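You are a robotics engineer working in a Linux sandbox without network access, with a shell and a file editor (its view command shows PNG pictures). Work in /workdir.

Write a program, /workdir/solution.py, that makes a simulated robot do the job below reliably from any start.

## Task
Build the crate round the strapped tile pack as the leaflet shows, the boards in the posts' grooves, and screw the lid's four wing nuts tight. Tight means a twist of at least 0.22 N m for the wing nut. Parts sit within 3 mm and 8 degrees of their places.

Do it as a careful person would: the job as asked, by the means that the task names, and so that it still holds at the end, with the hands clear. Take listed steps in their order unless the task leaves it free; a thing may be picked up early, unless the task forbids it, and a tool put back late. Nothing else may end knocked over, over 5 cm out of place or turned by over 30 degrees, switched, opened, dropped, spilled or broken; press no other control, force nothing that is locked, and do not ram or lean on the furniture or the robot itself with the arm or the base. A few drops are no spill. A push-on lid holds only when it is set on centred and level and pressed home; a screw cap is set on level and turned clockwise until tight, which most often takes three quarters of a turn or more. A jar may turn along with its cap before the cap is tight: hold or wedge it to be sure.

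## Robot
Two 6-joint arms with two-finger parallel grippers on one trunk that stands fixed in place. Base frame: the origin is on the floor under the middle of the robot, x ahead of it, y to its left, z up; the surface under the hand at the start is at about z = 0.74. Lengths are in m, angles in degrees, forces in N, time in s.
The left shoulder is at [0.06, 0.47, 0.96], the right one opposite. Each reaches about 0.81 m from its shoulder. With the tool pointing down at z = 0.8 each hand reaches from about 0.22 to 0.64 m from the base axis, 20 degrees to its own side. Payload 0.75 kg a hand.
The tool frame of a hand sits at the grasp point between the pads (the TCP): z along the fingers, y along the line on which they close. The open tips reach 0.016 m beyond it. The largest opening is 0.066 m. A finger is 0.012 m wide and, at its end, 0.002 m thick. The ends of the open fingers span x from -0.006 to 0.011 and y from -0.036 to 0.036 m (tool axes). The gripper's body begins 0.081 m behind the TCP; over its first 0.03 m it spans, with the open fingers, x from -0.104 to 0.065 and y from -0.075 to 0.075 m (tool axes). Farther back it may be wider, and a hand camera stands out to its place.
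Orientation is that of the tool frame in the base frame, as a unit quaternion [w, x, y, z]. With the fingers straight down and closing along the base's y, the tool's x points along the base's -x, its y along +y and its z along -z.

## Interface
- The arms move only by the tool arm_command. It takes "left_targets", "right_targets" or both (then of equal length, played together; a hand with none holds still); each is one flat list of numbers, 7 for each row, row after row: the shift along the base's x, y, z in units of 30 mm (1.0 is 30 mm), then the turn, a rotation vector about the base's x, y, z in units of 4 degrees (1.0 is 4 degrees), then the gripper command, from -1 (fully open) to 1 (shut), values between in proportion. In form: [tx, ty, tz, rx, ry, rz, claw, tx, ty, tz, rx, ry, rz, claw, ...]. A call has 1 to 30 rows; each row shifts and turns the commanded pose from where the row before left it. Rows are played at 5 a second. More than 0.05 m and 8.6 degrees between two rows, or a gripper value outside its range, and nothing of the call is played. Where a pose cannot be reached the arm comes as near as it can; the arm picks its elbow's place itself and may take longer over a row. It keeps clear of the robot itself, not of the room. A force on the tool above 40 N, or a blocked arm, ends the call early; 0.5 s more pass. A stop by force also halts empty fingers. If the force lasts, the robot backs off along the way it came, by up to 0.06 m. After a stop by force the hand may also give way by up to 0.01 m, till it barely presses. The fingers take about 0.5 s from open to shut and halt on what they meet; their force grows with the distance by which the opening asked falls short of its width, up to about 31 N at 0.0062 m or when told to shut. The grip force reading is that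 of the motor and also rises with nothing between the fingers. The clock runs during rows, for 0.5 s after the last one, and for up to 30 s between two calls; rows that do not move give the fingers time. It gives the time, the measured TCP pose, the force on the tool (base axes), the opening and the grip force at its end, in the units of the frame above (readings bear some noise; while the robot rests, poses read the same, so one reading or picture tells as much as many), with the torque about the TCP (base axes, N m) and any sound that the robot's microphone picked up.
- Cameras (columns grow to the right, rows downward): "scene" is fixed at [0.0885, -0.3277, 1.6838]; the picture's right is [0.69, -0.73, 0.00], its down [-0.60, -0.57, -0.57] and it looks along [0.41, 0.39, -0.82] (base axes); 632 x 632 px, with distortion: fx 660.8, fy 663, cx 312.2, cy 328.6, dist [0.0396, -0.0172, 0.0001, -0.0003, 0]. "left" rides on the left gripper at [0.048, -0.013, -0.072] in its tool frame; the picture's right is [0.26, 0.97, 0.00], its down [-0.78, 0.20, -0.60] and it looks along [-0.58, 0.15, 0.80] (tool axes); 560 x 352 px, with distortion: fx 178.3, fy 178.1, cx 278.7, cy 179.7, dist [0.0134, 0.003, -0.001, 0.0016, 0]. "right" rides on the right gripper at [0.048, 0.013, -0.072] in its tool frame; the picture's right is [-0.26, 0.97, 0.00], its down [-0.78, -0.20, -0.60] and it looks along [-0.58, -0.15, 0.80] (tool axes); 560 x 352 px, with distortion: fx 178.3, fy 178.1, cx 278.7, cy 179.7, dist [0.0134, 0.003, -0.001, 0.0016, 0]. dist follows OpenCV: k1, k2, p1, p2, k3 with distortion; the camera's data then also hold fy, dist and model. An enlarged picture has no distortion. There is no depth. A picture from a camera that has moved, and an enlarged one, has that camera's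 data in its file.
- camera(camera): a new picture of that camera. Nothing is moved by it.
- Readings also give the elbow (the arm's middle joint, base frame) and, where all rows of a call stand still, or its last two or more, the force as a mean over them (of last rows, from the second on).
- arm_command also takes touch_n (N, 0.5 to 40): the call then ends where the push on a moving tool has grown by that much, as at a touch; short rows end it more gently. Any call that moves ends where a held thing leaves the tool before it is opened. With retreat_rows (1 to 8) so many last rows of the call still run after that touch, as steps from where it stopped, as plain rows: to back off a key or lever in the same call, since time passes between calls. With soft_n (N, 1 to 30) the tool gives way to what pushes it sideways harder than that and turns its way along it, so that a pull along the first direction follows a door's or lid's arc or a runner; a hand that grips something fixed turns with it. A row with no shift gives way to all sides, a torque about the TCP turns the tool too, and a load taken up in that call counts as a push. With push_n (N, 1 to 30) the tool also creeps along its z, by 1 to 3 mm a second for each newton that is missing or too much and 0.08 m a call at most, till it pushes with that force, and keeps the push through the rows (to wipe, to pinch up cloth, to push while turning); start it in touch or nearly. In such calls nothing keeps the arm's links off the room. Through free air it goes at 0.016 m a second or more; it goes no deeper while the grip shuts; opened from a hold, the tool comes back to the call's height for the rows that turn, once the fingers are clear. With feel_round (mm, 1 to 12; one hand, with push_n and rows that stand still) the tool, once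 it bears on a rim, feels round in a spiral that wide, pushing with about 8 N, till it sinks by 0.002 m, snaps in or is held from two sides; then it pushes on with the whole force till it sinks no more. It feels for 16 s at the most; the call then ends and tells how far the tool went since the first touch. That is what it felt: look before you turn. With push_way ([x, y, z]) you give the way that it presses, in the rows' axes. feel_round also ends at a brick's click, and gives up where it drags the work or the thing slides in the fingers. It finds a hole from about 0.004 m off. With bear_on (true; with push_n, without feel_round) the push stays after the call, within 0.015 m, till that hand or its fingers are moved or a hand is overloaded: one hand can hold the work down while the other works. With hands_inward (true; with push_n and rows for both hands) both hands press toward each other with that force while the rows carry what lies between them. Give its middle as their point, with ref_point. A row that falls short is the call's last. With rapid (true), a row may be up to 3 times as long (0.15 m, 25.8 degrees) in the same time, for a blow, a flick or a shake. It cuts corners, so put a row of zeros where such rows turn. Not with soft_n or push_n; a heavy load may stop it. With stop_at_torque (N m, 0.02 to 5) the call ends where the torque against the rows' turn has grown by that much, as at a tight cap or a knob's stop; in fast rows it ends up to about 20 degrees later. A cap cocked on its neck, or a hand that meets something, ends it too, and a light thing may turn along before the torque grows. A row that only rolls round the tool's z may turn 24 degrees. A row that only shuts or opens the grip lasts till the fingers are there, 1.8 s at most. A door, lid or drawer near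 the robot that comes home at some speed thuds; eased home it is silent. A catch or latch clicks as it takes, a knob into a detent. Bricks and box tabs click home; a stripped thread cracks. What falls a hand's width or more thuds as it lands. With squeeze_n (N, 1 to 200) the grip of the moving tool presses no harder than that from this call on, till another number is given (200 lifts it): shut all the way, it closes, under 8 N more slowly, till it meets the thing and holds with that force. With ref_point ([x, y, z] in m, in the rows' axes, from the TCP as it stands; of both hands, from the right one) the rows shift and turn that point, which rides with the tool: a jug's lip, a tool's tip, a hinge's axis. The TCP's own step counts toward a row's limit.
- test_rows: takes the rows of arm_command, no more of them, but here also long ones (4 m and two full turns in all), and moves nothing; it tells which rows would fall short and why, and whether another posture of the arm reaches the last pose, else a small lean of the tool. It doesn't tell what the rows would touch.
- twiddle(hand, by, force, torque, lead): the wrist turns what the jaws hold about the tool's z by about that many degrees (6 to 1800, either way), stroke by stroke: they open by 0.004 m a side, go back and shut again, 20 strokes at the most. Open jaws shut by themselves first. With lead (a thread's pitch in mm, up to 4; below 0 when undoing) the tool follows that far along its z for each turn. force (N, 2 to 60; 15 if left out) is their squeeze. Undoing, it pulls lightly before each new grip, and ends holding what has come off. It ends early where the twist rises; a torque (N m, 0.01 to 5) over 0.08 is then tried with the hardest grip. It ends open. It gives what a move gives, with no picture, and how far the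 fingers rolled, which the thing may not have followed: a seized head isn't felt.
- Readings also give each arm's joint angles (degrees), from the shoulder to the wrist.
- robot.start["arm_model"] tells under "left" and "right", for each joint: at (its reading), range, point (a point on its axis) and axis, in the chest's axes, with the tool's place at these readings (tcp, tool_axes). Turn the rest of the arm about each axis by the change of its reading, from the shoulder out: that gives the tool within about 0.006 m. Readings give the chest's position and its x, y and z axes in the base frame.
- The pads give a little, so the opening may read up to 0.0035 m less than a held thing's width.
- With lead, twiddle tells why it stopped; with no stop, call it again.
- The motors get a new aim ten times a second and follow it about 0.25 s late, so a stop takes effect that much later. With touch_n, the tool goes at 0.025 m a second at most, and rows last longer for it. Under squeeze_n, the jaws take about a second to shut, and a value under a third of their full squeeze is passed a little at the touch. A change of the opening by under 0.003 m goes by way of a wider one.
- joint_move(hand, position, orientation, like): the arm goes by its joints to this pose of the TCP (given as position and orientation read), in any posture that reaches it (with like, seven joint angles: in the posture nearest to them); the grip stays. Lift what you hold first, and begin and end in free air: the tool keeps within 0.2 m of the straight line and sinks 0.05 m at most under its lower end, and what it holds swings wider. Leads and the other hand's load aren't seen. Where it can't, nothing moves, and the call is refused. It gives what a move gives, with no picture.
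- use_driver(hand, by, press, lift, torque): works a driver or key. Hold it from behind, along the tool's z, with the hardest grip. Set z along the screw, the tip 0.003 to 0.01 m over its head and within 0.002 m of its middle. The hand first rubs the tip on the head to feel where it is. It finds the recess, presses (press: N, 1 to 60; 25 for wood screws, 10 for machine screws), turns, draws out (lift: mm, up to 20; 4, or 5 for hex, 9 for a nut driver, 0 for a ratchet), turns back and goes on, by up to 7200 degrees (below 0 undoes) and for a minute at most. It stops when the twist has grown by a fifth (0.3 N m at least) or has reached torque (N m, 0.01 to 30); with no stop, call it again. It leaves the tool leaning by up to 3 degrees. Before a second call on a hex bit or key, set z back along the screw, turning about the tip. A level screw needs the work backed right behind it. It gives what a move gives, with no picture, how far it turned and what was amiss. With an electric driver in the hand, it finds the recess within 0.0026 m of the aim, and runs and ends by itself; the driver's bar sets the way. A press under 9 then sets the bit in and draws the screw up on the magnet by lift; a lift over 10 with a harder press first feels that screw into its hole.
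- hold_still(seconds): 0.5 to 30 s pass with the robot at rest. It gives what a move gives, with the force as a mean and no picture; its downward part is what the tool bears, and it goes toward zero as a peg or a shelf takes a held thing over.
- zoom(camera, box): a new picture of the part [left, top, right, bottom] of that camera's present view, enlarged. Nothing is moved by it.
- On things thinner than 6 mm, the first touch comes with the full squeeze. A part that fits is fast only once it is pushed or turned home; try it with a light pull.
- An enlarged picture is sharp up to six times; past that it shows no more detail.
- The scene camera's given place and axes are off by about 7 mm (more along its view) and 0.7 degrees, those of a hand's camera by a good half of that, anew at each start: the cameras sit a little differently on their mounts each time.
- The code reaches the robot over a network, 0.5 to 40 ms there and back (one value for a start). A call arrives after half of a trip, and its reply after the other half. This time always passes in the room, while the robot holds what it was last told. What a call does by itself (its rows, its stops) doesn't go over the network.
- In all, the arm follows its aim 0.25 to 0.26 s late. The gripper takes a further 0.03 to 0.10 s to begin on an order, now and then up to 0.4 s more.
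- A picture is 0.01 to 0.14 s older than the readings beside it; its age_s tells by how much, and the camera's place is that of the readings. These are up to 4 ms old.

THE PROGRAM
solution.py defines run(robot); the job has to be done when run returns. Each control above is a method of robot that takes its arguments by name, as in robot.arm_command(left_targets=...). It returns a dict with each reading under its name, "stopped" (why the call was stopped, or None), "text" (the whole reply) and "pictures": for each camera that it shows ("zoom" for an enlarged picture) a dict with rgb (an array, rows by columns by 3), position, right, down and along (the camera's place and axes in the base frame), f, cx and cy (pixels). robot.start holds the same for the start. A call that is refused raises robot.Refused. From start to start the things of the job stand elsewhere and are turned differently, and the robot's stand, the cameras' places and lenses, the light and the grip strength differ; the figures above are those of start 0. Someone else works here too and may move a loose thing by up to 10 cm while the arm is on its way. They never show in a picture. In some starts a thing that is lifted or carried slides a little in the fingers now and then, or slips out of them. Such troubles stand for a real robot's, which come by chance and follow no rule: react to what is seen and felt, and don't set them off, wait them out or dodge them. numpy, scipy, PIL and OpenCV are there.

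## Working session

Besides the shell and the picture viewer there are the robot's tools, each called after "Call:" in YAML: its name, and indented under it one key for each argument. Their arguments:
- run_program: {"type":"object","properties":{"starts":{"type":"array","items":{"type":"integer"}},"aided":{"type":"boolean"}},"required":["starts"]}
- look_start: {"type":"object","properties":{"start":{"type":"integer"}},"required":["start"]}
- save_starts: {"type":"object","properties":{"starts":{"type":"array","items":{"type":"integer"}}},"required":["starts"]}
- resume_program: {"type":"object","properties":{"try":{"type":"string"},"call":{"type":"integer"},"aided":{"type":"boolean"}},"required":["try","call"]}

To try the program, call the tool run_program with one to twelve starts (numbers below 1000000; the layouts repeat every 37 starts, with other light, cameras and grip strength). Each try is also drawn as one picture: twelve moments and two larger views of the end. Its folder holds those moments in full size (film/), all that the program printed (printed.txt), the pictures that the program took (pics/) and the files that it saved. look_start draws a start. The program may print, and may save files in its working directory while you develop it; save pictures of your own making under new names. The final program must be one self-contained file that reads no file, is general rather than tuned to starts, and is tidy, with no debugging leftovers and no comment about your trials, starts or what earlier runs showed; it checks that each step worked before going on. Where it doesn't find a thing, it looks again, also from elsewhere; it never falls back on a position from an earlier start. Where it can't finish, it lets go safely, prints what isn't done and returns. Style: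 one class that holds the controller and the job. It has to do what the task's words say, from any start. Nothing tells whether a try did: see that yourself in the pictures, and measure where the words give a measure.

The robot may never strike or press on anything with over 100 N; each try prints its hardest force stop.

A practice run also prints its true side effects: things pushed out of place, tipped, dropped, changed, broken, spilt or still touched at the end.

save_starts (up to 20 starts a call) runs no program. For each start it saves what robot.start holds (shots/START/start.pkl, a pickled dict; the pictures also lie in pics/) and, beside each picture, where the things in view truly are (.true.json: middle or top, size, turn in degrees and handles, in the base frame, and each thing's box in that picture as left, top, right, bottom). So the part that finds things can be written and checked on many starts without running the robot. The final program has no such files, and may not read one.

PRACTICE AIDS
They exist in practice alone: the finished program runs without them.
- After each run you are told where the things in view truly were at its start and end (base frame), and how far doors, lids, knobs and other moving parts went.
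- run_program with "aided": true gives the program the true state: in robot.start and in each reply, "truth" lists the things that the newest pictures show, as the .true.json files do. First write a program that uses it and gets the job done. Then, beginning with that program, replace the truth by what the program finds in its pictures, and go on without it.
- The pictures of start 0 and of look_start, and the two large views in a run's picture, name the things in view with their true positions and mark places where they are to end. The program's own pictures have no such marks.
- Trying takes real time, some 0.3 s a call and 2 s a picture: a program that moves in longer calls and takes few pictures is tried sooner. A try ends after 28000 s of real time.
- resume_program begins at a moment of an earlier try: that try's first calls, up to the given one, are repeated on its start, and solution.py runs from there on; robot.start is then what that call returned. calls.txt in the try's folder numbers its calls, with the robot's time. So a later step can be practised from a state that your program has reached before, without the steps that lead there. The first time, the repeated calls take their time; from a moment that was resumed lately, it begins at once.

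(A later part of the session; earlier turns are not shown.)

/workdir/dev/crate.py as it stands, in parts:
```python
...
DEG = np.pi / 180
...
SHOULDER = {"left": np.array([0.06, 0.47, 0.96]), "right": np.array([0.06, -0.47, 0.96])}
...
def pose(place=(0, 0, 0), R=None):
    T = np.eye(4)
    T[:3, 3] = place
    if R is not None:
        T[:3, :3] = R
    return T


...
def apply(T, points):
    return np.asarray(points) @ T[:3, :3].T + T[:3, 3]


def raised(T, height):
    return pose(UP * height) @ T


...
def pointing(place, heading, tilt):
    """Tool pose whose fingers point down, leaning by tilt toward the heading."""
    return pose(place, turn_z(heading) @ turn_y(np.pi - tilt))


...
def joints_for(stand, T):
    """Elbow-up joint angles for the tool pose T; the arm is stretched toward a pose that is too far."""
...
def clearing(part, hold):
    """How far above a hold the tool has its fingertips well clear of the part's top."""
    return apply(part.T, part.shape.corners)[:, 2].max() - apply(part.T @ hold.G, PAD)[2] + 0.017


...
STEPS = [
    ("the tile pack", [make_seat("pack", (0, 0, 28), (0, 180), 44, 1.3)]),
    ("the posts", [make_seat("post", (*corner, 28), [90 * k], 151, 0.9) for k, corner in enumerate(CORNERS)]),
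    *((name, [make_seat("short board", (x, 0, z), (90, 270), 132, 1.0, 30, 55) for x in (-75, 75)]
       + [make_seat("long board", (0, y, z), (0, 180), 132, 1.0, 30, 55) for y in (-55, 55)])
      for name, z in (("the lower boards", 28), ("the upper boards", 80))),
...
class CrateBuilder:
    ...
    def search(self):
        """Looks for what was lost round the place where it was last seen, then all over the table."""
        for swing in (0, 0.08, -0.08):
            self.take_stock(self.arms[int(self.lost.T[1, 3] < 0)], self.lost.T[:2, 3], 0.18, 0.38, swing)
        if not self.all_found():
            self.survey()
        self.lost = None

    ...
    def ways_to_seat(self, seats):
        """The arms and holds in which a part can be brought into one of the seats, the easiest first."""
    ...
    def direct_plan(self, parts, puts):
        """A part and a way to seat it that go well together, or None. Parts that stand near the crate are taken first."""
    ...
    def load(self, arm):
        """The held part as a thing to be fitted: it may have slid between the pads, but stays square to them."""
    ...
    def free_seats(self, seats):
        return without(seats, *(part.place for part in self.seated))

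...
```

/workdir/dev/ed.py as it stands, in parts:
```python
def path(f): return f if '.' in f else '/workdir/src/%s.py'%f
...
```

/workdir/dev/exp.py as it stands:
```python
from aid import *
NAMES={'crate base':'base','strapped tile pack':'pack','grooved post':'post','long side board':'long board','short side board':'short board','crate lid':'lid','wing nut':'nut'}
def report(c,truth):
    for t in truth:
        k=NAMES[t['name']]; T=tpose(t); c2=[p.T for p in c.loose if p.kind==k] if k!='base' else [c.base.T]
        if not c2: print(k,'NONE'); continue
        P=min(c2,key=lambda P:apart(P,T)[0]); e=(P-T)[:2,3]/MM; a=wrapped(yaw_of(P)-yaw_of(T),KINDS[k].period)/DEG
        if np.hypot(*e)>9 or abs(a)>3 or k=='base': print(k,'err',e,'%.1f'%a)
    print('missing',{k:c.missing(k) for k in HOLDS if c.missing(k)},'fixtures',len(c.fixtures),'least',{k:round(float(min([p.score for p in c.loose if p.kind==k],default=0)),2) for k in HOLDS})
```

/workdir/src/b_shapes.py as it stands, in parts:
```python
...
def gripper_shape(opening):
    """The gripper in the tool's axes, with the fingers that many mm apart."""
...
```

```bash
cd /workdir/src; cat f_look.py; grep -n "def find_parts" -A42 c_vision.py
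```

```text
    # ------------------------------------------------------------ cameras and calibration

    def camera(self, arm):
        return self.tool(arm) @ arm.mount

    def screens(self):
        """The grippers, which hide parts of every picture."""
        return [Record(shape=gripper_shape(round(arm.gap / MM)), T=self.tool(arm)) for arm in self.arms]

    def snap(self, arm, points, margin=0.01, most=4.0, doubt=None):
        """A picture that covers the points, enlarged up to so many times, from an arm's camera or else the scene camera."""
        name = arm.hand if arm else "scene"
        lens = self.lenses[name]
        camera = self.camera(arm) if arm else picture_pose(lens)
        size, local = np.array(lens["rgb"].shape[1::-1]), apply(inverse(camera), points)
        depth = np.maximum(local[:, 2:], 0.02)
        low = np.clip(((local[:, :2] - margin) / depth).min(0) * lens["f"] + [lens["cx"], lens["cy"]], 0, size)
        high = np.clip(((local[:, :2] + margin) / depth).max(0) * lens["f"] + [lens["cx"], lens["cy"]], 0, size)
        half = size * np.clip(((high - low) / size).max(), 1 / most, 1) / 2
        middle = np.clip((low + high) / 2, half, size - half)
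        box = [int(v) for v in np.round(np.r_[middle - half, middle + half])]
        return make_view(self.robot.zoom(camera=name, box=box)["pictures"]["zoom"], camera, self.screens(), doubt)

    @staticmethod
    def viewpoint(arm, eye, target, roll=0.0, off_axis=12 * DEG, aside=0.0):
        """Tool pose that has the camera at the eye and the target in the part of its picture above the fingers."""
        way = unit(np.asarray(target, float) - eye)
        outward = np.asarray(eye)[:2] - arm.stand[:2, 3]
        level = turn_z(np.arctan2(outward[1], outward[0]) + np.pi / 2)[:, 0]
        side = unit(level - way * (level @ way))
        R = np.array([np.cross(side, way), side, way]).T @ turn_z(roll) @ rotation([aside, 0, 0]) @ turn_y(off_axis)
        return pose(eye - R @ arm.mount[:3, 3], R)

    def look_down(self, arm, place, radius, height=0.38, swing=0.0):
        """A picture of a round patch of the table, from as nearly above it as the arm reaches, or from one side."""
        target = np.r_[place[:2], TABLE + 0.03]
        outward = unit((target - arm.stand[:3, 3]) * [1, 1, 0])
        for back in np.arange(0, 0.6, 0.02):
            eye = target + UP * height - back * outward + swing * np.cross(UP, outward)
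            goal = self.viewpoint(arm, eye, target, off_axis=9 * DEG)
            q = self.reach(arm, goal)
            if q is not None and q[2] > BENT and abs(goal[1, 3]) < 0.56:
                self.travel(arm, goal)
                return self.snap(arm, target + radius * np.array([turn_z(k * np.pi / 4)[0] for k in range(8)]), 0)
        return None

    def scan_for_base(self):
        """Finds the base roughly, with the scene camera or else with those of the hands."""
        area, kind = np.array([[0.2, -0.35], [0.8, 0.35]]), KINDS["base"]
        views = (self.look_down(arm, (x, y), 0.24, 0.42) for x in (0.48, 0.36, 0.6) for y in (0.04, -0.08, 0.16) for arm in self.arms)
        for view in filter(None, itertools.chain([self.snap(None, box_corners((0.17, -0.3, TABLE), (0.75, 0.3, 0.8)))], views)):
            for fit in find_parts(view, kind, 1, area, slack=5):
                if fit.score > kind.least:
                    self.base.T = levelled(fit.T)
                    return
        raise RuntimeError("the crate's base is not to be seen")

    def sight_base(self, arm, margin):
        """Finds the base in a picture of the hand's camera and keeps the sighting for the calibration."""
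        view = self.snap(arm, apply(self.base.T, BASE.corners), margin, 6)
        radius = int(view.focal * 1.5 * margin / np.linalg.norm((view.camera - self.base.T)[:3, 3])) + 5
        fits = [fit_shape([view], BASE, T, spread_of(20, 20, 6, 6), (9, 5, 2.5, 1.2, 0.6))
                for T in slid_poses(view, BASE, self.base.T, radius)]
        best = max(fits, key=lambda fit: fit.score, default=None)
        self.trace("sight", view, best)
        if best is None or best.score < 0.48 or best.count < 300:
            return False
        doubt = np.linalg.inv(best.information) * 4 + np.diag(spread_of(0.2, 0.2, 0.04, 0.04)) ** 2
        self.sightings.append(Record(arm=arm, read=arm.read, M=inverse(view.camera) @ best.T,
                                     weight=np.linalg.cholesky(np.linalg.inv(doubt)).T))
        return True

    def calibrate(self):
        """Fits each arm's joint offsets, camera mount and stand, and the base's place, to the sightings of the base.

        Returns how far each sighting is from agreeing, in its own standard deviations.
        """
        middle = pose(BASE.centre)
        own_spread = np.r_[np.full(6, 2.5 * DEG), spread_of(3, 6, 0.35, 0.35), spread_of(3, 2, 0.35, 0.01)]
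        spread = np.r_[own_spread, own_spread, 0.05, 0.05, 0.2]

        def settings(x, arm):
            own = x[:18] if arm is self.arms[0] else x[18:36]
            return own[:6], arm.stated_mount @ small_pose(own[6:12]), pose(SHOULDER[arm.hand]) @ small_pose(own[12:])

        def base_at(x):
            return self.base.T @ pose([*x[36:38], 0], turn_z(x[38]))

        def misfit(x):
            errors, T = [], base_at(x) @ middle
            for sighting in self.sightings:
                offsets, mount, stand = settings(x, sighting.arm)
                seen = tool_at(stand, sighting.read + offsets) @ mount @ sighting.M @ middle
                errors.append(sighting.weight @ pose_change(inverse(seen) @ T))
            return np.array(errors)

        x = np.zeros(len(spread))
        for round_ in range(6):
            errors = misfit(x)
            trust = 1 / np.sqrt(1 + (errors ** 2).sum(1, keepdims=True) / 30) if round_ > 1 else 1
            J = np.array([((misfit(x + step) - errors) * trust).ravel() for step in np.eye(len(x)) * 1e-6]).T / 1e-6
            x -= np.linalg.solve(J.T @ J + np.diag(spread ** -2), J.T @ (errors * trust).ravel() + x / spread ** 2)
        errors = np.linalg.norm(misfit(x), axis=1)
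        for arm in self.arms:
            arm.offsets, arm.mount, arm.stand = settings(x, arm)
        self.base.T = base_at(x)
        return errors

    def learn_arms(self):
        """Looks at the base from many postures of each arm, to learn where its camera and fingers truly are."""
        postures = [(0, 0.36, 1.17, 0), (-22, 0.3, 1.22, 35), (-20, 0.45, 1.1, 75), (0, 0.24, 1.08, 30), (22, 0.32, 1.2, -20),
                    (18, 0.44, 1.09, -70), (0, 0.41, 1.21, -45), (0, 0.46, 1.08, 5), (-28, 0.38, 1.08, -15), (26, 0.38, 1.07, 40)]
        self.sightings = []
        for arm in self.arms:
            found = 0
            for swing, radius, height, roll in postures:
                way = self.base.T[:2, 3] - arm.stand[:2, 3]
                eye = np.r_[arm.stand[:2, 3] + radius * turn_z(arm.side * swing * DEG)[:2, :2] @ unit(way), height]
                goal = self.viewpoint(arm, eye, self.base.T[:3, 3] + 0.05 * UP, arm.side * roll * DEG, 18 * DEG)
                if self.reach(arm, goal) is not None:
                    self.travel(arm, goal)
                    if self.sight_base(arm, 0.05 if found < 2 else 0.02):
                        found += 1
                        errors = self.calibrate()
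            self.park(arm)
            self.trace("calibrated", arm, found, errors)
            if found < 5 or np.sort(errors)[-2] > 8:
                raise RuntimeError("the %s arm's sightings of the base do not agree" % arm.hand)

    # ------------------------------------------------------------ finding the parts

    def missing(self, name):
        return KINDS[name].number - sum(part.kind == name for part in self.loose + self.seated)

    def all_found(self):
        return not any(map(self.missing, HOLDS))

    def take_stock(self, arm, place, radius=0.15, height=0.38, swing=0.0):
        """Looks at a patch of the table, and adds the missing parts that an enlarged picture bears out."""
        view = None if self.all_found() else self.look_down(arm, place, radius, height, swing)
        for name in filter(self.missing, HOLDS if view else ()):
            kind = KINDS[name]
            guesses = find_parts(view, kind, self.missing(name) + 1, WORK_AREA, [thing for thing in self.things() if thing.shape is not RACK])
            for guess in itertools.takewhile(lambda _: self.missing(name), guesses):
                close, others = self.snap(arm, apply(guess.T, kind.shape.corners), 0.01, 6), self.things() + without(guesses, guess)
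                fit = closest_fit(close, kind, [guess.T], others, (2, 1, 0.5))
                self.trace("stock", name, guess, close, fit, others)
                if fit.score > kind.least and fit.weakest > 0.18 and fit.count > 0.2 * len(kind.shape.points):
                    self.loose.append(Record(kind=name, shape=fit.shape, T=levelled(fit.T, kind.foot), score=fit.score))
                    if kind.foot:
                        self.fixtures.append(Record(shape=RACK, T=levelled(fit.T)))

    def survey(self):
        """Looks the table over, again from other sides while parts are missing."""
        if len(self.fixtures) == 1:
            view = self.snap(None, box_corners((0.55, -0.35, TABLE), (1.0, 0.45, 1.0)))
            leaflets = find_parts(view, KINDS["leaflet"], 1, np.array([[0.45, -0.4], [1.0, 0.45]]), slack=3)
            self.fixtures += [Record(shape=fit.shape, T=levelled(fit.T)) for fit in leaflets]
        places = ((0.54, 0.26), (0.35, 0.24), (0.3, 0.04), (0.5, 0.04), (0.7, 0.2), (0.7, 0.44), (0.5, 0.48), (0.3, 0.44), (0.42, 0.64))
        for (height, swing, shift), arm in itertools.product(((0.38, 0, 0), (0.33, 0.08, 0.07), (0.33, -0.08, -0.07)), self.arms):
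            for x, y in places:
                self.take_stock(arm, (x, (y + shift) * arm.side), 0.15, height, swing)
            self.park(arm)
        if not self.all_found():
            raise RuntimeError("not all parts are to be seen: " + ", ".join(filter(self.missing, HOLDS)))

    def find_front(self):
        """Finds the table's front edge: the first long straight edge between the parts and the robot."""
        view = self.look_down(self.arms[0], (0.3, 0.0), 0.17)
        self.front = min(apply(thing.T, thing.shape.corners)[:, 0].min() for thing in [self.base, *self.loose])
        strip = from_above(view, view.lab, TABLE, np.array([0.15, -0.1]), 2 * MM, (int((self.front - 0.15) / (2 * MM)), 100))
        edges = np.flatnonzero(np.median(np.linalg.norm(gradients(strip)[0], axis=2), axis=0) > 1.5)
        if len(edges):
            self.front = 0.15 + 2 * MM * edges[-1]
        self.trace("front", self.front)

    def find_crate(self):
        """Finds the crate, as far as it is built, after it has been pushed or moved."""
        kind = make_kind(self.crate_shape(self.seated), 1, 180, 2.5, 0.33, heading=yaw_of(self.base.T))
        place = self.base.T[:2, 3]
        for swing, arm in itertools.product((0, 0.08, -0.08), self.arms[::1 if place[1] > 0 else -1]):
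            self.park(arm.other)
            view = None if arm.held else self.look_down(arm, place, 0.22, 0.45, swing)
            for fit in find_parts(view, kind, 1, place + [[-0.13], [0.13]], slack=2) if view else ():
                self.trace("refit", view, self.base, fit, ())
                if fit.score > kind.least:
                    self.base.T, self.lost = levelled(fit.T), None
                    return
        raise RuntimeError("the crate is not to be seen")

    def search(self):
        """Looks for what was lost round the place where it was last seen, then all over the table."""
        for swing in (0, 0.08, -0.08):
            self.take_stock(self.arms[int(self.lost.T[1, 3] < 0)], self.lost.T[:2, 3], 0.18, 0.38, swing)
        if not self.all_found():
            self.survey()
        self.lost = None

    def trace(self, *what):
        pass
309:def find_parts(view, kind, number, area, known=(), slack=1.0):
310-    """Up to that many places, apart from the known things, where a part of the kind may stand; the likeliest first.
311-
312-    slack widens the heights and tilts allowed, for cameras whose poses are less sure.
313-    """
314-    spread, grain = spread_of(8, 1.5 * slack, 0.4 * slack, 8), kind.cell / MM
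315-    fits = [fit_shape([view], kind.shape, T, spread, (3 * grain * slack, 3 * grain, 2 * grain, grain, 0.6), known)
316-            for T in likely_poses(view, kind, area, known, number + 3)]
317-    chosen, size = [], len(kind.shape.points)
318-    for fit in sorted(fits, key=lambda fit: -fit.score * fit.count / (fit.count + 0.1 * size)):
319-        if fit.score > 0.7 * kind.least and fit.count > 0.15 * size and not any(overlapping(fit, other) for other in [*known, *chosen]):
320-            chosen.append(fit)
321-    return chosen[:number]
322-
323-
324-def closest_fit(view, kind, starts, others, reaches):
325-    """The fit of a part that stands at about one of the poses or, if it is a post, is turned from there by quarter turns."""
326-    fit = best_fit([view], kind.shape, starts, spread_of(4, 1, 0.5, 4), reaches, others)
327-    if kind is KINDS["post"]:
328-        turns = [fit.T @ pose(R=turn_z(k * np.pi / 2)) for k in range(4)]
329-        T = max(turns, key=lambda T: fit_shape([view], NOTCHES, T, spread_of(0.2, 0.2, 0.1, 0.3), (0.6,), others).score)
330-        fit = fit_shape([view], kind.shape, T, spread_of(2, 1, 0.5, 2), reaches[-2:], others)
331-    return fit
```

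```bash
cd /workdir/dev; cat devc.py; cat ed.py; cat mk.py; cat short.py; cat whole.py
```

```text
from exp import *
import os,sys
class Counting:
    def __init__(s,robot,n=0): s._r=robot; s.n=n; s.start=robot.start; s.Refused=robot.Refused; s.time=robot.start['time']; s.last=robot.start
    def __getattr__(s,k):
        f=getattr(s._r,k)
        def g(*a,**kw):
            s.n+=1; r=f(*a,**kw); s.time=r.get('time',s.time); s.last=r if 'left_contact_force' in r else s.last; s.truth=r.get('truth') or getattr(s,'truth',None); return r
        return g
def dump(c):
    os.makedirs('ck',exist_ok=True)
    pickle.dump({k:v for k,v in vars(c).items() if k not in('robot','log')},open('ck/%d.pkl'%c.robot.n,'wb'))
def load(cls,robot,path):
    c=cls.__new__(cls); vars(c).update(pickle.load(open(path,'rb'))); c.robot=Counting(robot,int(os.path.basename(path)[:-4]))
    c.base.shape=BASE
    for p in c.seated: p.place=p.place and min((s for _,ss in STEPS for s in ss if s.kind==p.kind),key=lambda s:np.linalg.norm((s.poses[0]-p.seat)[:3,3]))
    for p in c.loose+c.seated: p.shape=KINDS[p.kind].shape
    return c
def f1(x): return np.array2string(np.asarray(x,float),precision=1,suppress_small=True,separator=' ').replace('\n','')
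def pc(A,B):
    x=pose_change(inverse(A)@B); return f1(x[:3]/MM)+f1(x[3:]/DEG)
class Dev(CrateBuilder):
    pics=True; keep=False
    def say(c,*a,loud=False):
        open('log.txt','a').write(' '.join(map(str,['%d %.0fs'%(c.robot.n,c.robot.time),*a]))+'\n')
        if loud: print('%d %.0fs'%(c.robot.n,c.robot.time),*a,flush=True)
    def shot(c,tag,ims,n=2):
        if c.pics:
            os.makedirs('dbg',exist_ok=True); save('dbg/%04d_%s.jpg'%(c.robot.n,tag),ims,n)
    def trace(c,tag,*a):
        if tag=='calibrated': c.say(a[0].hand,a[1],'err max %.1f'%a[2].max())
        elif tag=='survey': pickle.dump([slim(v) for v in a[0] if v],open('survey%d.pkl'%c.robot.n,'wb'))
        elif tag=='over': c.say('  over',f1(a[0]/MM),f1(a[1]/DEG))
        elif tag=='refit':
            v,part,fit,others=a; c.say('refit',part.kind,pc(part.T,fit.T),'%.2f/%.2f/%d'%(fit.score,fit.weakest,fit.count)); c.shot(tag,[draw(v,fit.shape,fit.T,others=others)],1)
        elif tag=='grip':
            v,arm,fit=a; c.say('grip',arm.hand,pc(c.load(arm).T,fit.T),'%.2f/%.2f/%d'%(fit.score,fit.weakest,fit.count)); c.shot(tag,[draw(v,fit.shape,fit.T)],1)
        elif tag=='measure':
            fits,things,others,views,arm=a
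            if c.keep or fits[1].shape.high[2]<0.035: os.makedirs('ms',exist_ok=True); pickle.dump(dict(things=things,others=others,views=[slim(v) for v in views],tool=c.tool(arm),hold=arm.hold),open('ms/%d.pkl'%c.robot.n,'wb'))
            c.say('measure',' | '.join(pc(t.T,f.T)+' %.2f/%d'%(f.score,f.count) for f,t in zip(fits,things)),'cam',pc(c.camera(c.arms[0]) if apart(c.camera(c.arms[0]),fits[0].views[-1].camera)[0]<0.05 else c.camera(c.arms[1]),fits[0].views[-1].camera))
            ims=[]
            if c.pics:
                for v in fits[0].views:
                    im=v.rgb.copy()
                    for k,f in enumerate(fits): draw(v,f.shape,f.T,im,[(0,255,255),(0,255,0),(255,0,255),(255,0,255)][min(k,3)],others=[*others,*fits[:k],*fits[k+1:]])
                    ims.append(im)
            c.shot(tag,ims)
        elif tag=='seated': c.say('seated',pc(a[1],a[0].T),'%.2f'%a[0].score)
        elif tag in('align','grasp','shut','down'): c.say(tag,f1(np.asarray(a[0])/MM))
        elif tag=='hold':
            arm,pl=a; c.say('hold',arm.hand,pc(pl.goal,c.tool(arm)),'dz %.1f'%((c.tool(arm)-pl.goal)[2,3]/MM),'F',c.robot.last[arm.hand+'_contact_force'],'cost %.1f'%pl.cost,f1(apply(inverse(c.base.T)@pl.goal,FINGERTIP)/MM),'tilt %.0f'%(np.arccos(-pl.goal[2,2])/DEG))
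        elif tag=='sight': pass
        elif tag=='stock':
            name,guess,close,fit,others=a; c.say('stock',name,f1([*fit.T[:2,3]/MM,yaw_of(fit.T)/DEG]),'wide %.2f/%.2f close %.2f/%.2f n %.2f'%(guess.score,guess.weakest,fit.score,fit.weakest,fit.count/len(fit.shape.points)))
            os.makedirs('st',exist_ok=True); pickle.dump(dict(name=name,guess=Record(T=guess.T,score=guess.score),close=slim(close),T=fit.T,score=fit.score,weakest=fit.weakest,n=fit.count/len(fit.shape.points),others=others),open('st/%d.pkl'%c.robot.n,'wb'))
        elif tag=='plan':
            p=a[0]; dump(c); c.say('PLAN',p.part.kind,p.put.arm.hand,'tilt',p.put.hold.tilt,f1(p.put.S[:3,3]/MM),'from',f1(p.part.T[:2,3]/MM),'short %.0f cost %.1f'%(p.put.short/MM,p.cost))
        elif tag=='relay':
            p=a[0]; dump(c); c.say('RELAY',p.part.kind,p.take.arm.hand,'tilt',p.take.hold.tilt,f1(p.part.T[:2,3]/MM),f1(p.T[:2,3]/MM),'cost %.1f'%p.cost)
        elif tag=='station':
            w,pins=a; dump(c); c.say('STATION',*[f1([*T[:2,3]/MM,yaw_of(T)/DEG]) for T in (w.path[0],w.path[-1])],'cost %.1f'%w.cost,[p.kind for p in w.hits],[(p.hold.corner,'%.1f'%p.cost) for p in pins or []],'front %.3f'%c.front)
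        elif tag=='stroke':
            arm,put,st=a; c.say('stroke',f1((c.tool(arm)[:3,3]-apply(c.base.T,put.S[:3,3]))/MM),'q5 %.0f twist %.2f gap %.1f'%(arm.read[5]/DEG,arm.twist,arm.gap/MM),'Fo',c.robot.last[arm.other.hand+'_contact_force'],(st or '')[:60])
        elif tag=='trouble':
            import traceback; c.say('TROUBLE',a[0],[f.name for f in traceback.extract_tb(a[0].__traceback__)][1:],loud=True)
        else: c.say(tag,*a)
def begin(robot,cls=Dev):
    if robot.start['time']>0: return load(cls,robot,open('/workdir/dev/resume.txt').read().strip())
    return cls(Counting(robot))
def path(f): return f if '.' in f else '/workdir/src/%s.py'%f
def sub(f,pairs):
    f=path(f); s=open(f).read()
    for a,b in pairs:
        assert a in s,(f,a)
        s=s.replace(a,b)
    open(f,'w').write(s)
def cut(f,a,b,new):
    f=path(f); s=open(f).read(); i=s.index(a); j=len(s) if b is None else s.index(b,i)
    open(f,'w').write(s[:i]+new+s[j:])
"""mk.py [runfile]: solution.py = crate.py + logging subclass + run, in one file"""
import re,sys,subprocess
subprocess.run(['sh','/workdir/src/build.sh'])
def body(f): return ''.join(l for l in open('/workdir/dev/'+f) if not re.match(r'from (crate|aid|exp|devc) import|import sys; sys.path',l))
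crate=open('/workdir/dev/crate.py').read()
crate=crate[:crate.index('def run(robot):')]
open('/workdir/solution.py','w').write(crate+body('aid.py')+body('exp.py')+body('devc.py')+body(sys.argv[1] if len(sys.argv)>1 else 'whole.py'))
import sys; sys.path.insert(0,'/workdir/dev')
from devc import *
def run(robot):
    c=begin(robot); t=time.process_time(); c.keep=True
    if len(STEPS)==6: del STEPS[2:4]
    try: c.build()
    finally:
        dump(c); c.say('seated',len(c.seated),'cpu %.0f'%(time.process_time()-t),loud=True)
import sys; sys.path.insert(0,'/workdir/dev')
from devc import *
def run(robot):
    c=begin(robot); t=time.process_time()
    try: c.build()
    finally:
        dump(c); c.say('seated',len(c.seated),'cpu %.0f'%(time.process_time()-t),loud=True)
```

```bash
cd /workdir/runs/047_start33; grep -n "TROUBLE\|PLAN lid" log.txt | head -20; awk '/PLAN lid/{f=1} f' log.txt | cut -c1-200 | head -120
```

```text
464:788 1071s PLAN lid right tilt 10 [  0.   0. 132.] from [ 464.8 -387.4] short 0 cost 3.3
475:806 1101s TROUBLE the lid has slid in the fingers ['<lambda>', 'fill_seat', 'enter', 'insist_on_grip']
480:815 1120s PLAN lid right tilt 10 [  0.   0. 132.] from [ 510.9 -124.4] short 0 cost 3.3
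508:862 1171s TROUBLE the right arm has met something ['<lambda>', 'fill_seat', 'pick', 'grasp', 'come_over']
514:870 1184s TROUBLE the right arm has met something ['<lambda>', 'fill_seat', 'pick', 'grasp', 'come_over']
520:878 1197s TROUBLE the right arm has met something ['<lambda>', 'fill_seat', 'pick', 'grasp', 'come_over']
526:886 1210s TROUBLE the right arm has met something ['<lambda>', 'fill_seat', 'pick', 'grasp', 'come_over']
532:894 1224s TROUBLE the right arm has met something ['<lambda>', 'fill_seat', 'pick', 'grasp', 'come_over']
788 1071s PLAN lid right tilt 10 [  0.   0. 132.] from [ 464.8 -387.4] short 0 cost 3.3
791 1079s refit lid [-0.2 -0.2  0.3][ 0.1 -0.1  0.2] 0.59/0.34/216
792 1081s   over [[-0.7  0.2 -3.7]] [0.1 0.  0.2]
793 1083s   over [[ 0.9 -0.6  1.1]] [-0.1 -0.2  0. ]
794 1083s refit lid [ 0.5 -0.7 -0.7][-0.  -0.  -0.2] 0.58/0.31/209
795 1085s grasp [ 0.2  1.3 -0.5]
796 1086s shut 21.
798 1088s grip right [ 0.5 -0.3  1.2][-0.  0.  0.] 0.55/0.32/128
802 1101s grip right [ -0.    0.3 -12.3][-0.1  0.2 -0.2] 0.65/0.39/145
806 1101s measure [-0.7 -0.7 -0.4][0.  0.3 0.3] 0.44/1433 | [0.1 0.2 0. ][ 0.   0.  -0.3] 0.77/1259 cam [-1.4 -1.3 -0.5][-0.2  0.1 -0.1]
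806 1101s align [[-0.9 -1.   5.6] [-0.9 -2.7  3.7] [ 0.3 -2.7  3.4] [ 0.3 -1.   5.3]]
806 1101s TROUBLE the lid has slid in the fingers ['<lambda>', 'fill_seat', 'enter', 'insist_on_grip']
809 1112s grip right [-0.1  0.3 -6.7][-0.1  0.2 -0.2] 0.60/0.35/149
810 1114s   over [[-0.1  0.2 -2.9] [-0.1  0.2 -2.8] [-0.1  0.3 -3.1] [-0.1  0.3 -3.2]] [-0.2  0.  -0. ]
811 1116s   over [[ 1.2 -0.2  2.2] [ 1.5 -0.2  2.5] [ 1.5  0.1  2.4] [ 1.2  0.1  2.2]] [-0.1  0.1 -0.1]
815 1120s refit lid [-0.2 -0.1  0.6][-0.2  0.2 -0.4] 0.65/0.33/215
815 1120s PLAN lid right tilt 10 [  0.   0. 132.] from [ 510.9 -124.4] short 0 cost 3.3
817 1121s refit lid [-0.  -0.3 -0.9][-0.2  0.3 -0.1] 0.63/0.31/216
819 1124s   over [[ 0.7  1.1 -1.5]] [-0.1  0.1 -0.1]
820 1126s   over [[-1.1 -0.8 -1.6]] [0.5 0.  0.1]
821 1127s   over [[ 0.  -0.5  0.3]] [-0.1 -0.1 -0.1]
822 1127s refit lid [ 0.1  0.5 -0.1][-0.5  0.2  0.3] 0.64/0.42/208
823 1129s grasp [-1.  -0.6 -2.1]
824 1130s shut 21.3
826 1132s grip right [ 0.1 -0.1  1.1][-0.2  0.1 -0. ] 0.58/0.33/131
829 1138s grip right [-0.3  0.2 -6.7][ 0.  -0.2 -0.2] 0.62/0.37/136
833 1138s measure [-1.3 -0.3 -0.9][-0.1  0.3  0.3] 0.41/1640 | [ 0.   0.1 -0. ][ 0.   0.1 -0.2] 0.76/1178 cam [-0.8 -1.3 -0. ][-0.2  0.1 -0.2]
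833 1138s align [[-2.2  0.  11.5] [-2.2 -0.6 10. ] [-1.8 -0.6 10.7] [-1.8  0.  12.2]]
834 1143s   over [[ 0.4  1.1  2.2] [-0.1  1.1  2.3] [-0.2  0.7  2.1] [ 0.4  0.7  2. ]] [-0.1  0.1  0.2]
835 1145s   over [[-0.3 -0.1 -2. ] [-0.2 -0.1 -1.6] [-0.1  0.1 -1.2] [-0.3  0.1 -1.6]] [ 0.2  0.1 -0.1]
836 1145s grip right [-0.   0.2  0.1][ 0.  -0.1 -0.2] 0.63/0.37/136
840 1145s measure [-1.3 -0.4 -0.8][-0.   0.3  0.3] 0.43/1493 | [ 0.   0.1 -0. ][ 0.   0.1 -0.2] 0.76/1203 cam [-1.1 -1.1 -0.1][-0.2  0.1 -0.2]
840 1145s align [[ 0.1 -0.5  6.8] [ 0.1 -0.4  6.4] [ 0.1 -0.4  6.2] [ 0.1 -0.5  6.6]]
842 1149s grip right [-0.   0.2 -0. ][ 0.  -0.  -0.2] 0.61/0.35/136
846 1149s measure [-1.6 -0.4 -1.5][-0.1  0.4  0.3] 0.50/1085 | [0.  0.2 0. ][ 0.   0.1 -0.2] 0.76/1231 cam [-0.6 -1.3 -0.3][-0.2  0.1 -0.2]
846 1149s align [[ 0.5  0.  -4. ] [ 0.5 -0.  -4.6] [ 0.5 -0.  -4.9] [ 0.5  0.  -4.4]]
847 1152s down [0.3 1.4 3.5]
854 1155s measure [ 0.5 -1.1 -0.7][0.1 0.1 0.1] 0.48/1047 | [-0.3  1.1  0.9][-0.2  0.1  0.1] 0.69/1365 cam [-1.1 -1.1 -0.7][-0.2  0.1 -0. ]
854 1155s seated [ 0.4 -0.2  1.5][-0.2  0.3  0. ] 0.69
854 1155s PLAN nut right tilt 0 [ 75.  55. 140.] from [ 249.4 -446.8] short 0 cost 2.5
857 1164s refit nut [0.  0.6 1.2][0.3 0.1 0.7] 0.49/0.29/144
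859 1166s   over [[ -0.5  -0.5 -26.2]] [ 0.1 -0.2  0.5]
860 1168s   over [[  2.9   0.3 -26.1]] [-0.5 -0.6  0.2]
861 1170s   over [[  5.8   0.8 -30.5]] [-0.4 -0.5 -0.1]
862 1171s TROUBLE the right arm has met something ['<lambda>', 'fill_seat', 'pick', 'grasp', 'come_over']
862 1171s PLAN nut right tilt 0 [ 75.  55. 140.] from [ 249.  -446.5] short 0 cost 2.5
865 1176s refit nut [-0.3 -0.1  0.4][0.2 0.1 0. ] 0.48/0.28/144
867 1179s   over [[ 14.4   1.9 -35.6]] [-1.  -1.5  0. ]
868 1181s   over [[ 11.7   2.7 -32.6]] [-0.8 -1.   0. ]
869 1183s   over [[ 11.1   1.2 -32.8]] [-0.6 -1.2 -0.1]
870 1184s TROUBLE the right arm has met something ['<lambda>', 'fill_seat', 'pick', 'grasp', 'come_over']
870 1184s PLAN nut right tilt 0 [ 75.  55. 140.] from [ 249.1 -446.9] short 0 cost 2.5
873 1189s refit nut [-0.  -0.1  0.3][ 0.3  0.1 -0.2] 0.51/0.28/144
875 1192s   over [[ 21.1   3.3 -37.6]] [-1.5 -2.1  0.1]
876 1194s   over [[ 16.4   1.4 -32.6]] [-1.2 -1.9  0.1]
877 1196s   over [[ 13.9   2.6 -32.3]] [-1.1 -1.7  0. ]
878 1197s TROUBLE the right arm has met something ['<lambda>', 'fill_seat', 'pick', 'grasp', 'come_over']
878 1197s PLAN nut right tilt 0 [ 75.  55. 140.] from [ 249.3 -446.9] short 0 cost 2.5
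881 1202s refit nut [-0.3  0.1  0. ][0.3 0.1 0.4] 0.49/0.27/144
883 1205s   over [[ 24.2   2.8 -38.7]] [-1.7 -2.6 -0.2]
884 1207s   over [[ 16.2   3.1 -32.9]] [-1.4 -2.   0.1]
885 1209s   over [[ 16.5   2.3 -32.8]] [-1.5 -2.2 -0. ]
886 1210s TROUBLE the right arm has met something ['<lambda>', 'fill_seat', 'pick', 'grasp', 'come_over']
886 1210s PLAN nut right tilt 0 [ 75.  55. 140.] from [ 249.1 -447.2] short 0 cost 2.5
889 1215s refit nut [0.5 0.3 0.2][ 0.3  0.1 -0.1] 0.50/0.29/144
891 1218s   over [[ 25.8   3.4 -38.5]] [-2.1 -3.1  0.1]
892 1220s   over [[ 19.2   4.6 -33.7]] [-1.4 -2.2 -0.3]
893 1222s   over [[ 17.8   3.3 -32.7]] [-1.5 -2.1  0.2]
894 1224s TROUBLE the right arm has met something ['<lambda>', 'fill_seat', 'pick', 'grasp', 'come_over']
897 1235s seated 14 cpu 124
```

```bash
cd /workdir/src; cat a_geometry.py | sed -n 1,176p | grep -v "^$" | head -170; cat /tmp/nl.py
```

```text
"""Builds the tile crate with two soft arms, guided by the hand cameras."""
import contextlib
import functools
import itertools
from types import SimpleNamespace as Record
import cv2
import numpy as np
from scipy.sparse import coo_matrix, csgraph
MM = 0.001
DEG = np.pi / 180
UP = np.array([0.0, 0.0, 1.0])
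TABLE = 0.74
HANDS = ("left", "right")
WORK_AREA = np.array([[0.15, -0.7], [0.88, 0.78]])
SHOULDER = {"left": np.array([0.06, 0.47, 0.96]), "right": np.array([0.06, -0.47, 0.96])}
JOINT_SIGNS = {"left": np.array([-1, 1, 1, -1, 1, -1]), "right": np.ones(6)}
UPPER_ARM, FOREARM, HAND_LENGTH, ARM_BEND = 0.30585, 0.3, 0.1997, np.arctan2(0.05955, 0.3)
JOINT_LOW = np.array([-150, -95, 28, -120, 15, -166]) * DEG
JOINT_HIGH = np.array([150, 66, 165, 120, 120, 166]) * DEG
BENT = 42 * DEG
# ---------------------------------------------------------------- poses and arm kinematics
def rotation(vector):
    return cv2.Rodrigues(np.asarray(vector, float))[0]
def rotation_vector(R):
    """Rotation vector of R, exact also for very small turns."""
    v = np.array([R[2, 1] - R[1, 2], R[0, 2] - R[2, 0], R[1, 0] - R[0, 1]]) / 2
    return v if np.linalg.norm(v) < 1e-3 and np.trace(R) > 0 else cv2.Rodrigues(R)[0].ravel()
def turn_y(a):
    c, s = np.cos(a), np.sin(a)
    return np.array([[c, 0, s], [0, 1, 0], [-s, 0, c]])
def turn_z(a):
    c, s = np.cos(a), np.sin(a)
    return np.array([[c, -s, 0], [s, c, 0], [0, 0, 1]])
def pose(place=(0, 0, 0), R=None):
    T = np.eye(4)
    T[:3, 3] = place
    if R is not None:
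        T[:3, :3] = R
    return T
def inverse(T):
    return pose(-T[:3, :3].T @ T[:3, 3], T[:3, :3].T)
def apply(T, points):
    return np.asarray(points) @ T[:3, :3].T + T[:3, 3]
def raised(T, height):
    return pose(UP * height) @ T
def on_table(x, y, yaw):
    return pose([x, y, TABLE], turn_z(yaw))
def yaw_of(T):
    return np.arctan2(T[1, 0], T[0, 0])
def levelled(T, foot=0.0):
    """The pose set upright, that high above the table."""
    return raised(on_table(*T[:2, 3], yaw_of(T)), foot)
def wrapped(angle, period=2 * np.pi):
    return (angle + period / 2) % period - period / 2
def unit(v):
    return v / np.linalg.norm(v)
def small_pose(x):
    return pose(x[:3], rotation(x[3:]))
def pose_change(T):
    return np.r_[T[:3, 3], rotation_vector(T[:3, :3])]
def between(A, B, share):
    turn = rotation_vector(B[:3, :3] @ A[:3, :3].T)
    return pose(A[:3, 3] + (B[:3, 3] - A[:3, 3]) * share, rotation(turn * share) @ A[:3, :3])
def apart(A, B):
    """Distance and angle between two poses."""
    x = pose_change(inverse(A) @ B)
    return np.linalg.norm(x[:3]), np.linalg.norm(x[3:])
def pointing(place, heading, tilt):
    """Tool pose whose fingers point down, leaning by tilt toward the heading."""
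    return pose(place, turn_z(heading) @ turn_y(np.pi - tilt))
def arm_chain(stand, q):
    """Tool pose, elbow, wrist and the six joint axes of the arm whose shoulder has the pose stand."""
    waist = stand[:3, :3] @ turn_z(q[0])
    elbow = stand[:3, 3] + (waist @ turn_y(q[1] + ARM_BEND))[:, 2] * UPPER_ARM
    forearm = waist @ turn_y(q[1] + q[2])
    wrist = elbow + forearm[:, 2] * FOREARM
    rolled = forearm @ turn_z(q[3])
    R = rolled @ turn_y(q[4]) @ turn_z(q[5])
    axes = np.array([waist[:, 2], waist[:, 1], waist[:, 1], forearm[:, 2], rolled[:, 1], R[:, 2]])
    return pose(wrist + R[:, 2] * HAND_LENGTH, R), elbow, wrist, axes
def tool_at(stand, q):
    return arm_chain(stand, q)[0]
def joints_for(stand, T):
    """Elbow-up joint angles for the tool pose T; the arm is stretched toward a pose that is too far."""
    T = inverse(stand) @ T
    wrist = T[:3, 3] - HAND_LENGTH * T[:3, 2]
    d = min(max(np.linalg.norm(wrist), 0.02), UPPER_ARM + FOREARM - 1e-6)
    lean = np.arctan2(np.hypot(wrist[0], wrist[1]), wrist[2])
    waist = np.arctan2(wrist[1], wrist[0])
    shoulder = lean - np.arccos((UPPER_ARM ** 2 + d * d - FOREARM ** 2) / (2 * UPPER_ARM * d)) - ARM_BEND
    pitch = lean + np.arccos((FOREARM ** 2 + d * d - UPPER_ARM ** 2) / (2 * FOREARM * d))
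    M = (turn_z(waist) @ turn_y(pitch)).T @ T[:3, :3]
    return np.array([waist, shoulder, pitch - shoulder, np.arctan2(M[1, 2], M[0, 2]),
                     np.arctan2(np.hypot(M[0, 2], M[1, 2]), M[2, 2]), np.arctan2(M[2, 1], -M[2, 0])])
def within_reach(q):
    return bool(((q > JOINT_LOW) & (q < JOINT_HIGH)).all())
def sag_and_play(q):
    """How far each joint hangs behind its aim by weight, and how far friction lets it stop to either side of that."""
    T, elbow, wrist, _ = arm_chain(pose(), q)
    at_elbow, at_wrist, at_tool = np.array([elbow, wrist, T[:3, 3]]) @ turn_z(q[0])[:, 0]
    sag = [0, -2.5 * at_wrist - 0.6 * (at_tool - at_wrist), -1.3 * (at_wrist - at_elbow) - 0.5 * (at_tool - at_wrist), 0, 0, 0]
    return np.array(sag) * DEG, np.array([0.14, 0.6 + abs(at_wrist), 0.4, 0.14, 0.28, 0.13]) * DEG
def reading_pose(reply, hand):
    w, *v = reply[hand + "_orientation"]
    return pose(reply[hand + "_position"], rotation(unit(np.array(v)) * 2 * np.arctan2(np.linalg.norm(v), w)))
def reading_joints(reply, hand):
    """Joint angles that agree best with both the angles and the tool pose of a reply."""
    q = np.delete(reply[hand + "_joint angles"], 2) * DEG * JOINT_SIGNS[hand]
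    (T, elbow, wrist, axes), read = arm_chain(pose(SHOULDER[hand]), q), reading_pose(reply, hand)
    levers = T[:3, 3] - np.array([SHOULDER[hand]] * 2 + [elbow] + [wrist] * 3)
    slopes = np.vstack([10 * np.cross(axes, levers).T, axes.T, np.eye(6)])
    errors = np.r_[10 * (read - T)[:3, 3], rotation_vector(read[:3, :3] @ T[:3, :3].T), np.zeros(6)]
    return q + np.linalg.lstsq(slopes, errors, rcond=None)[0]
def claw_for(gap):
    return float(np.clip(1 - 2 * gap / 0.066, -1, 1))
def picture_pose(picture):
    u, _, vt = np.linalg.svd(np.array([picture["right"], picture["down"], picture["along"]]).T)
    return pose(picture["position"], u @ vt)
import sys,re
for run in sys.argv[1:]:
    print('=====',run)
    L=open(run+'/log.txt').read().split('\n'); fine=[]; ns=0
    def flush():
        global fine
        if fine: print('   fine',' '.join(fine)); fine=[]
    on=False
    for l in L:
        if 'PLAN nut' in l: flush(); on=True; ns=0; print(l[:100])
        if not on: continue
        m=re.search(r'stroke \[(.*?)\] q5 (\S+) twist (\S+) gap (\S+) Fo \[(.*?)\](.*)',l)
        if m:
            q=int(m[2])
            if q>=143 and not fine and not m[6].strip(): ns+=1; last=l; continue
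            if not fine: print('   after',ns,'strokes; at',m[1],'Fo',m[5]); ns=0
            fine.append('%d:%s/%s'%(q,m[3].replace('0.','.'),m[4])); continue
        if re.search('tight|TROUBLE|seated| hold ',l): flush(); print('  ',l[:150])
        elif 'measure' in l and prev_tight: print('  ',l[:170]); prev_tight=False
        if 'tight' in l: prev_tight=True
        elif 'PLAN' in l: prev_tight=False
    flush()
```

```bash
cd /workdir/runs/047_start33; ls; sed -n '853,864p' calls.txt | cut -c1-420; python3 - <<'E'
import sys; sys.path.insert(0,'/workdir/dev')
from crate import *
for h,s in (('right',-1),):
    print(SHOULDER[h]); 
    for z in (0.76,0.79,0.82):
        T=pointing([0.249,-0.447,z],0,0); print(z,joints_for(pose(SHOULDER[h]),T)/DEG)
E
grep -n "PLATE" /workdir/src/*.py | head
```

```text
calls.txt
ck
dbg
film
film.png
log.txt
ms
pics
printed.txt
solution.py
st
853 1154.7 s zoom
854 1154.8 s zoom
855 1163.1 s arm_command
856 1163.8 s arm_command
857 1163.9 s zoom
858 1165.1 s arm_command
859 1166.4 s arm_command
860 1167.8 s arm_command
861 1169.5 s arm_command
862 1171.2 s arm_command
863 1173.2 s arm_command
864 1175.7 s arm_command
[ 0.06 -0.47  0.96]
0.76 [ 6.93838581e+00  8.84267486e+00  1.54611091e+02 -2.97635116e-15
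  1.65462340e+01  6.93838581e+00]
0.79 [ 6.93838581e+00  9.35954112e-02  1.54151867e+02 -1.95074700e-15
  2.57545380e+01  6.93838581e+00]
0.82 [ 6.93838581e+00 -7.82876133e+00  1.52784337e+02 -1.47616706e-15
  3.50444241e+01  6.93838581e+00]
/workdir/src/c_vision.py:222:BASE, RACK, PLATE, NOTCHES = KINDS["base"].shape, rack_shape(), plate_shape(), notches_shape()
/workdir/src/e_control.py:29:        self.fixtures = [Record(shape=PLATE, T=pose())]
```

```bash
cd /workdir; python3 - <<'E'
import pickle,glob
s=pickle.load(open(sorted(glob.glob('shots/*/start.pkl'))[0],'rb'))
for j in s['arm_model']['right']['joints'] if isinstance(s['arm_model']['right'],dict) and 'joints' in s['arm_model']['right'] else [s['arm_model']['right']]: print(j)
E
grep -n "def plate_shape" -A8 src/b_shapes.py; ls runs/047_start33/dbg | tail -8; cd dev; python3 - <<'E'
import glob,re,numpy as np
from crate import *
# closest picks to a shoulder in earlier runs
out=[]
for f in glob.glob('../runs/04*/log.txt'):
    for l in open(f):
        m=re.search(r'PLAN (.*?) (left|right) tilt (\S+) \[.*?\] from \[\s*(\S+)\s+(\S+?)\s*\]',l)
        if m:
            p=np.array([float(m[4]),float(m[5])])/1000; out.append((np.linalg.norm(p-SHOULDER[m[2]][:2]),f.split('/')[2],m[1],m[2],m[3],p))
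for o in sorted(out,key=lambda o:o[0])[:22]: print(o)
E
```

```text
{'at': [53.7, 25.32, 0.0, 65.87, 0.29, 89.42, 53.42], 'range': [[-175.0, 175.0], [-104.0, 70.0], [0.0, 0.0], [2.0, 178.0], [-175.0, 175.0], [-105.0, 126.0], [-175.0, 175.0]], 'point': [[0.06, -0.47, -0.0481], [0.06, -0.47, 0.0], [0.06, -0.47, 0.0], [0.1678, -0.3232, 0.2457], [0.2862, -0.1621, 0.2415], [0.3454, -0.0815, 0.2395], [0.3443, -0.0821, 0.1347]], 'axis': [[0.0, 0.0, 1.0], [-0.8059, 0.592, 0.0], [0.0, 0.0, 0.0], [-0.8059, 0.592, 0.0], [0.5919, 0.8057, -0.0208], [-0.8058, 0.5921, 0.005], [-0.0104, -0.0057, -0.9999]], 'slides': [False, False, False, False, False, False, False], 'tcp': [0.3434, -0.0826, 0.0397], 'tool_axes': [[-0.9999, -0.004, 0.0096], [-0.004, 1.0, -0.0057], [-0.0096, -0.0057, -0.9999]]}
147:def plate_shape():
148-    """The robot's own plate, which carries the arms, in the base frame."""
149-    return make_shape([(180, -600, 835, 180, 600, 835)], [solid(0, 181, -600, 600, 760, 836)], 100)
150-
151-
152-@functools.lru_cache(maxsize=None)
153-def gripper_shape(opening):
154-    """The gripper in the tool's axes, with the fingers that many mm apart."""
155-    profile = [(16, -3, 8, 2), (8, -6, 9, 6), (0, -9, 10, 10), (-10, -14, 12.5, 15), (-20, -19, 15, 20),
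0842_grip.jpg
0846_measure.jpg
0854_measure.jpg
0857_refit.jpg
0865_refit.jpg
0873_refit.jpg
0881_refit.jpg
0889_refit.jpg
(np.float64(0.19045537535076293), '047_start33', 'nut', 'right', '0', array([ 0.249 , -0.4465]))
(np.float64(0.19046955137239127), '047_start33', 'nut', 'right', '0', array([ 0.2491, -0.4472]))
(np.float64(0.19050569545291815), '047_start33', 'nut', 'right', '0', array([ 0.2491, -0.4469]))
(np.float64(0.1907042212432646), '047_start33', 'nut', 'right', '0', array([ 0.2493, -0.4469]))
(np.float64(0.19081561780944453), '047_start33', 'nut', 'right', '0', array([ 0.2494, -0.4468]))
(np.float64(0.2086829652846633), '044_start21', 'nut', 'right', '0', array([ 0.2667, -0.4413]))
(np.float64(0.21396693669817307), '044_start27', 'nut', 'right', '0', array([ 0.2732, -0.4881]))
(np.float64(0.21535127118268885), '047_start8', 'post', 'left', '0', array([0.2719, 0.5084]))
(np.float64(0.21596745125134023), '043_start13', 'post', 'left', '0', array([0.2715, 0.5137]))
(np.float64(0.22711726046251965), '044_start21', 'nut', 'right', '0', array([ 0.284 , -0.5075]))
(np.float64(0.22761100588504066), '045_start21', 'nut', 'right', '0', array([ 0.2846, -0.5069]))
(np.float64(0.2277420690166839), '047_start21', 'nut', 'right', '0', array([ 0.2846, -0.5077]))
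(np.float64(0.22856379853336353), '044_start28', 'post', 'left', '10', array([0.2885, 0.4754]))
(np.float64(0.23410418620776524), '047_start16', 'post', 'left', '0', array([0.2941, 0.4714]))
(np.float64(0.23699883965960672), '047_start23', 'post', 'left', '0', array([0.2242, 0.2991]))
(np.float64(0.23785602788241464), '044_start23', 'post', 'left', '0', array([0.2245, 0.2982]))
(np.float64(0.23814837811750894), '045_start23', 'post', 'left', '0', array([0.2244, 0.2977]))
(np.float64(0.23992134127667758), '047_start33', 'post', 'left', '20', array([0.25  , 0.3235]))
(np.float64(0.24369234702796885), '047_start21', 'nut', 'right', '0', array([ 0.285 , -0.5636]))
(np.float64(0.24664541349881206), '043_start11', 'post', 'left', '0', array([0.3064, 0.481 ]))
(np.float64(0.24715389942301128), '042_start11', 'post', 'left', '0', array([0.3069, 0.4812]))
(np.float64(0.24773715910214195), '047_start35', 'nut', 'right', '0', array([ 0.2859, -0.3683]))
```

```bash
cd /workdir/dev; cat t_st.py | head -40; sed -n 152,166p ../src/b_shapes.py; python3 - <<'E'
from devc import *
class R: start={'time':0}; Refused=Exception
c=load(Dev,R,'../runs/047_start33/ck/854.pkl')
seats=c.free_seats(STEPS[-1][1]); parts=[p for p in c.loose if p.kind=='nut']
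puts=c.ways_to_seat(seats); plan=c.direct_plan(parts,puts)
arm=plan.take.arm; G=plan.part.T@plan.take.hold.G
print(G.round(3), joints_for(arm.stand,G)/DEG)
print('clearing',clearing(plan.part,plan.take.hold))
for h in (0,0.02,0.03,0.05,0.056):
    T=raised(G,h); P=apply(T,gripper_shape(52).points)
    d=np.hypot(np.maximum(P[:,0]-0.181,0),np.maximum(P[:,2]-0.836,0)); k=d.argmin()
    print(h,d.min(),P[k],joints_for(arm.stand,T)/DEG)
E
```

```text
import sys,glob; from devc import *
from lay import layout
import lay
class Fake:
    Refused=ValueError
    def __init__(s): s.start=pickle.load(open('/workdir/shots/0/start.pkl','rb'))
def make(s):
    c=Dev(Counting(Fake()))
    for t in layout(s):
        k=NAMES.get(t['name'])
        if k=='base': c.base.T=levelled(tpose(t))
        elif k:
            c.loose.append(Record(kind=k,shape=KINDS[k].shape,T=levelled(tpose(t),KINDS[k].foot)))
            if KINDS[k].foot: c.fixtures.append(Record(shape=RACK,T=levelled(tpose(t))))
    c.front=min(apply(t.T,t.shape.corners)[:,0].min() for t in [c.base,*c.loose])-0.025
    if s==36: c.front=0.33
    return c
def mapim(c,paths=(),S=380):
    im=np.full((300,500,3),255,np.uint8); P=lambda p:(int(280-p[1]*S),int(330-p[0]*S))
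    for h in SHOULDER: cv2.circle(im,P(SHOULDER[h]),int(0.562*S),(180,180,255),1)
    def box(t,col,w=1): cv2.polylines(im,[np.array([P(p) for p in apply(t.T,t.shape.corners)[[0,2,6,4]]])],True,col,w)
    for t in c.things(): box(t,(0,0,0))
    for T in paths: box(Record(shape=BASE,T=T),(255,150,0))
    if len(paths): box(Record(shape=BASE,T=paths[-1]),(255,0,0),2)
    cv2.line(im,P((c.front,1)),P((c.front,-1)),(0,200,0)); cv2.rectangle(im,(0,0),(499,299),(0,0,0))
    return im
if __name__=='__main__':
    ims=[]
    for s in map(int,sys.argv[1:]):
        c=make(s); t=time.time(); ways=c.ways_to_station(); t1=time.time()-t
        for k,way in enumerate(ways[::10]):
            pins=len(way.path)>1 and c.pinches_for(way.path)
            if pins is not None: break
        if not ways: print(s,'NONE'); ims.append(mapim(c)); continue
        print(s,len(ways),k,'%.1fs %.1fs'%(t1,time.time()-t-t1),*[f1([*T[:2,3]/MM,yaw_of(T)/DEG]) for T in (way.path[0],way.path[-1])],'cost %.1f'%way.cost,len(way.hits),pins and ['%.1f'%p.cost for p in pins])
        ims.append(label(mapim(c,way.path[::4]+way.path[-1:]),str(s)))
    save('a.png',ims,4)
@functools.lru_cache(maxsize=None)
def gripper_shape(opening):
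    """The gripper in the tool's axes, with the fingers that many mm apart."""
    profile = [(16, -3, 8, 2), (8, -6, 9, 6), (0, -9, 10, 10), (-10, -14, 12.5, 15), (-20, -19, 15, 20),
               (-30, -24, 18, 25), (-42, -31, 27, 28), (-56, -31, 27, 28), (-73, -25, 19, 28)]
    levels = np.r_[np.arange(16, -32, -4), -37, -44, -56, -73]
    x0, x1, thick = (np.interp(-levels, [-row[0] for row in profile], [row[k] for row in profile]) for k in (1, 2, 3))
    solids = [solid(x0[k], x1[k], side * opening / 2, side * (opening / 2 + thick[k]), levels[k], levels[k - 1])
              for k in range(1, len(levels)) for side in (-1, 1)]
    edges = [edge for box in solids for edge in prism(rectangle(box[0], box[3], box[1], box[4]), box[2], box[5])[1:8:2]]
    body = [solid(-26, 18, -75, 75, -100, -73), solid(15, 66, -25, 25, -95, -73), solid(-43, 20, -32, 32, -230, -100),
            solid(-116, -40, -28, 28, -140, -97)]
    for x0, y0, z0, x1, y1, z1 in body:
        edges += prism(rectangle(x0, x1, y0, y1), z0, z1) + [(x, y0, z1, x, y1, z1) for x in np.arange(x0 + 11, x1, 11)]
    return make_shape(edges, solids + body, 7)
[[ 0.9  -0.44 -0.    0.25]
 [-0.44 -0.9   0.   -0.45]
 [-0.    0.   -1.    0.76]
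 [ 0.    0.    0.    1.  ]] [   7.59    8.48  154.66   -0.16   16.59 -145.87]
clearing 0.02370000000000004
0 0.01099569580953373 [ 0.19 -0.5   0.84] [   7.59    8.48  154.66   -0.16   16.59 -145.87]
0.02 0.017318269290611032 [ 0.2  -0.48  0.82] [   7.59    2.57  154.45   -0.12   22.71 -145.91]
0.03 0.017318269290611032 [ 0.2  -0.48  0.83] [   7.6    -0.27  154.19   -0.11   25.81 -145.92]
0.05 0.02063638772841557 [ 0.2  -0.48  0.84] [   7.6    -5.67  153.37   -0.09   32.03 -145.94]
0.056 0.022312787779152615 [ 0.2  -0.48  0.85] [   7.6    -7.2   153.05   -0.08   33.88 -145.94]
```

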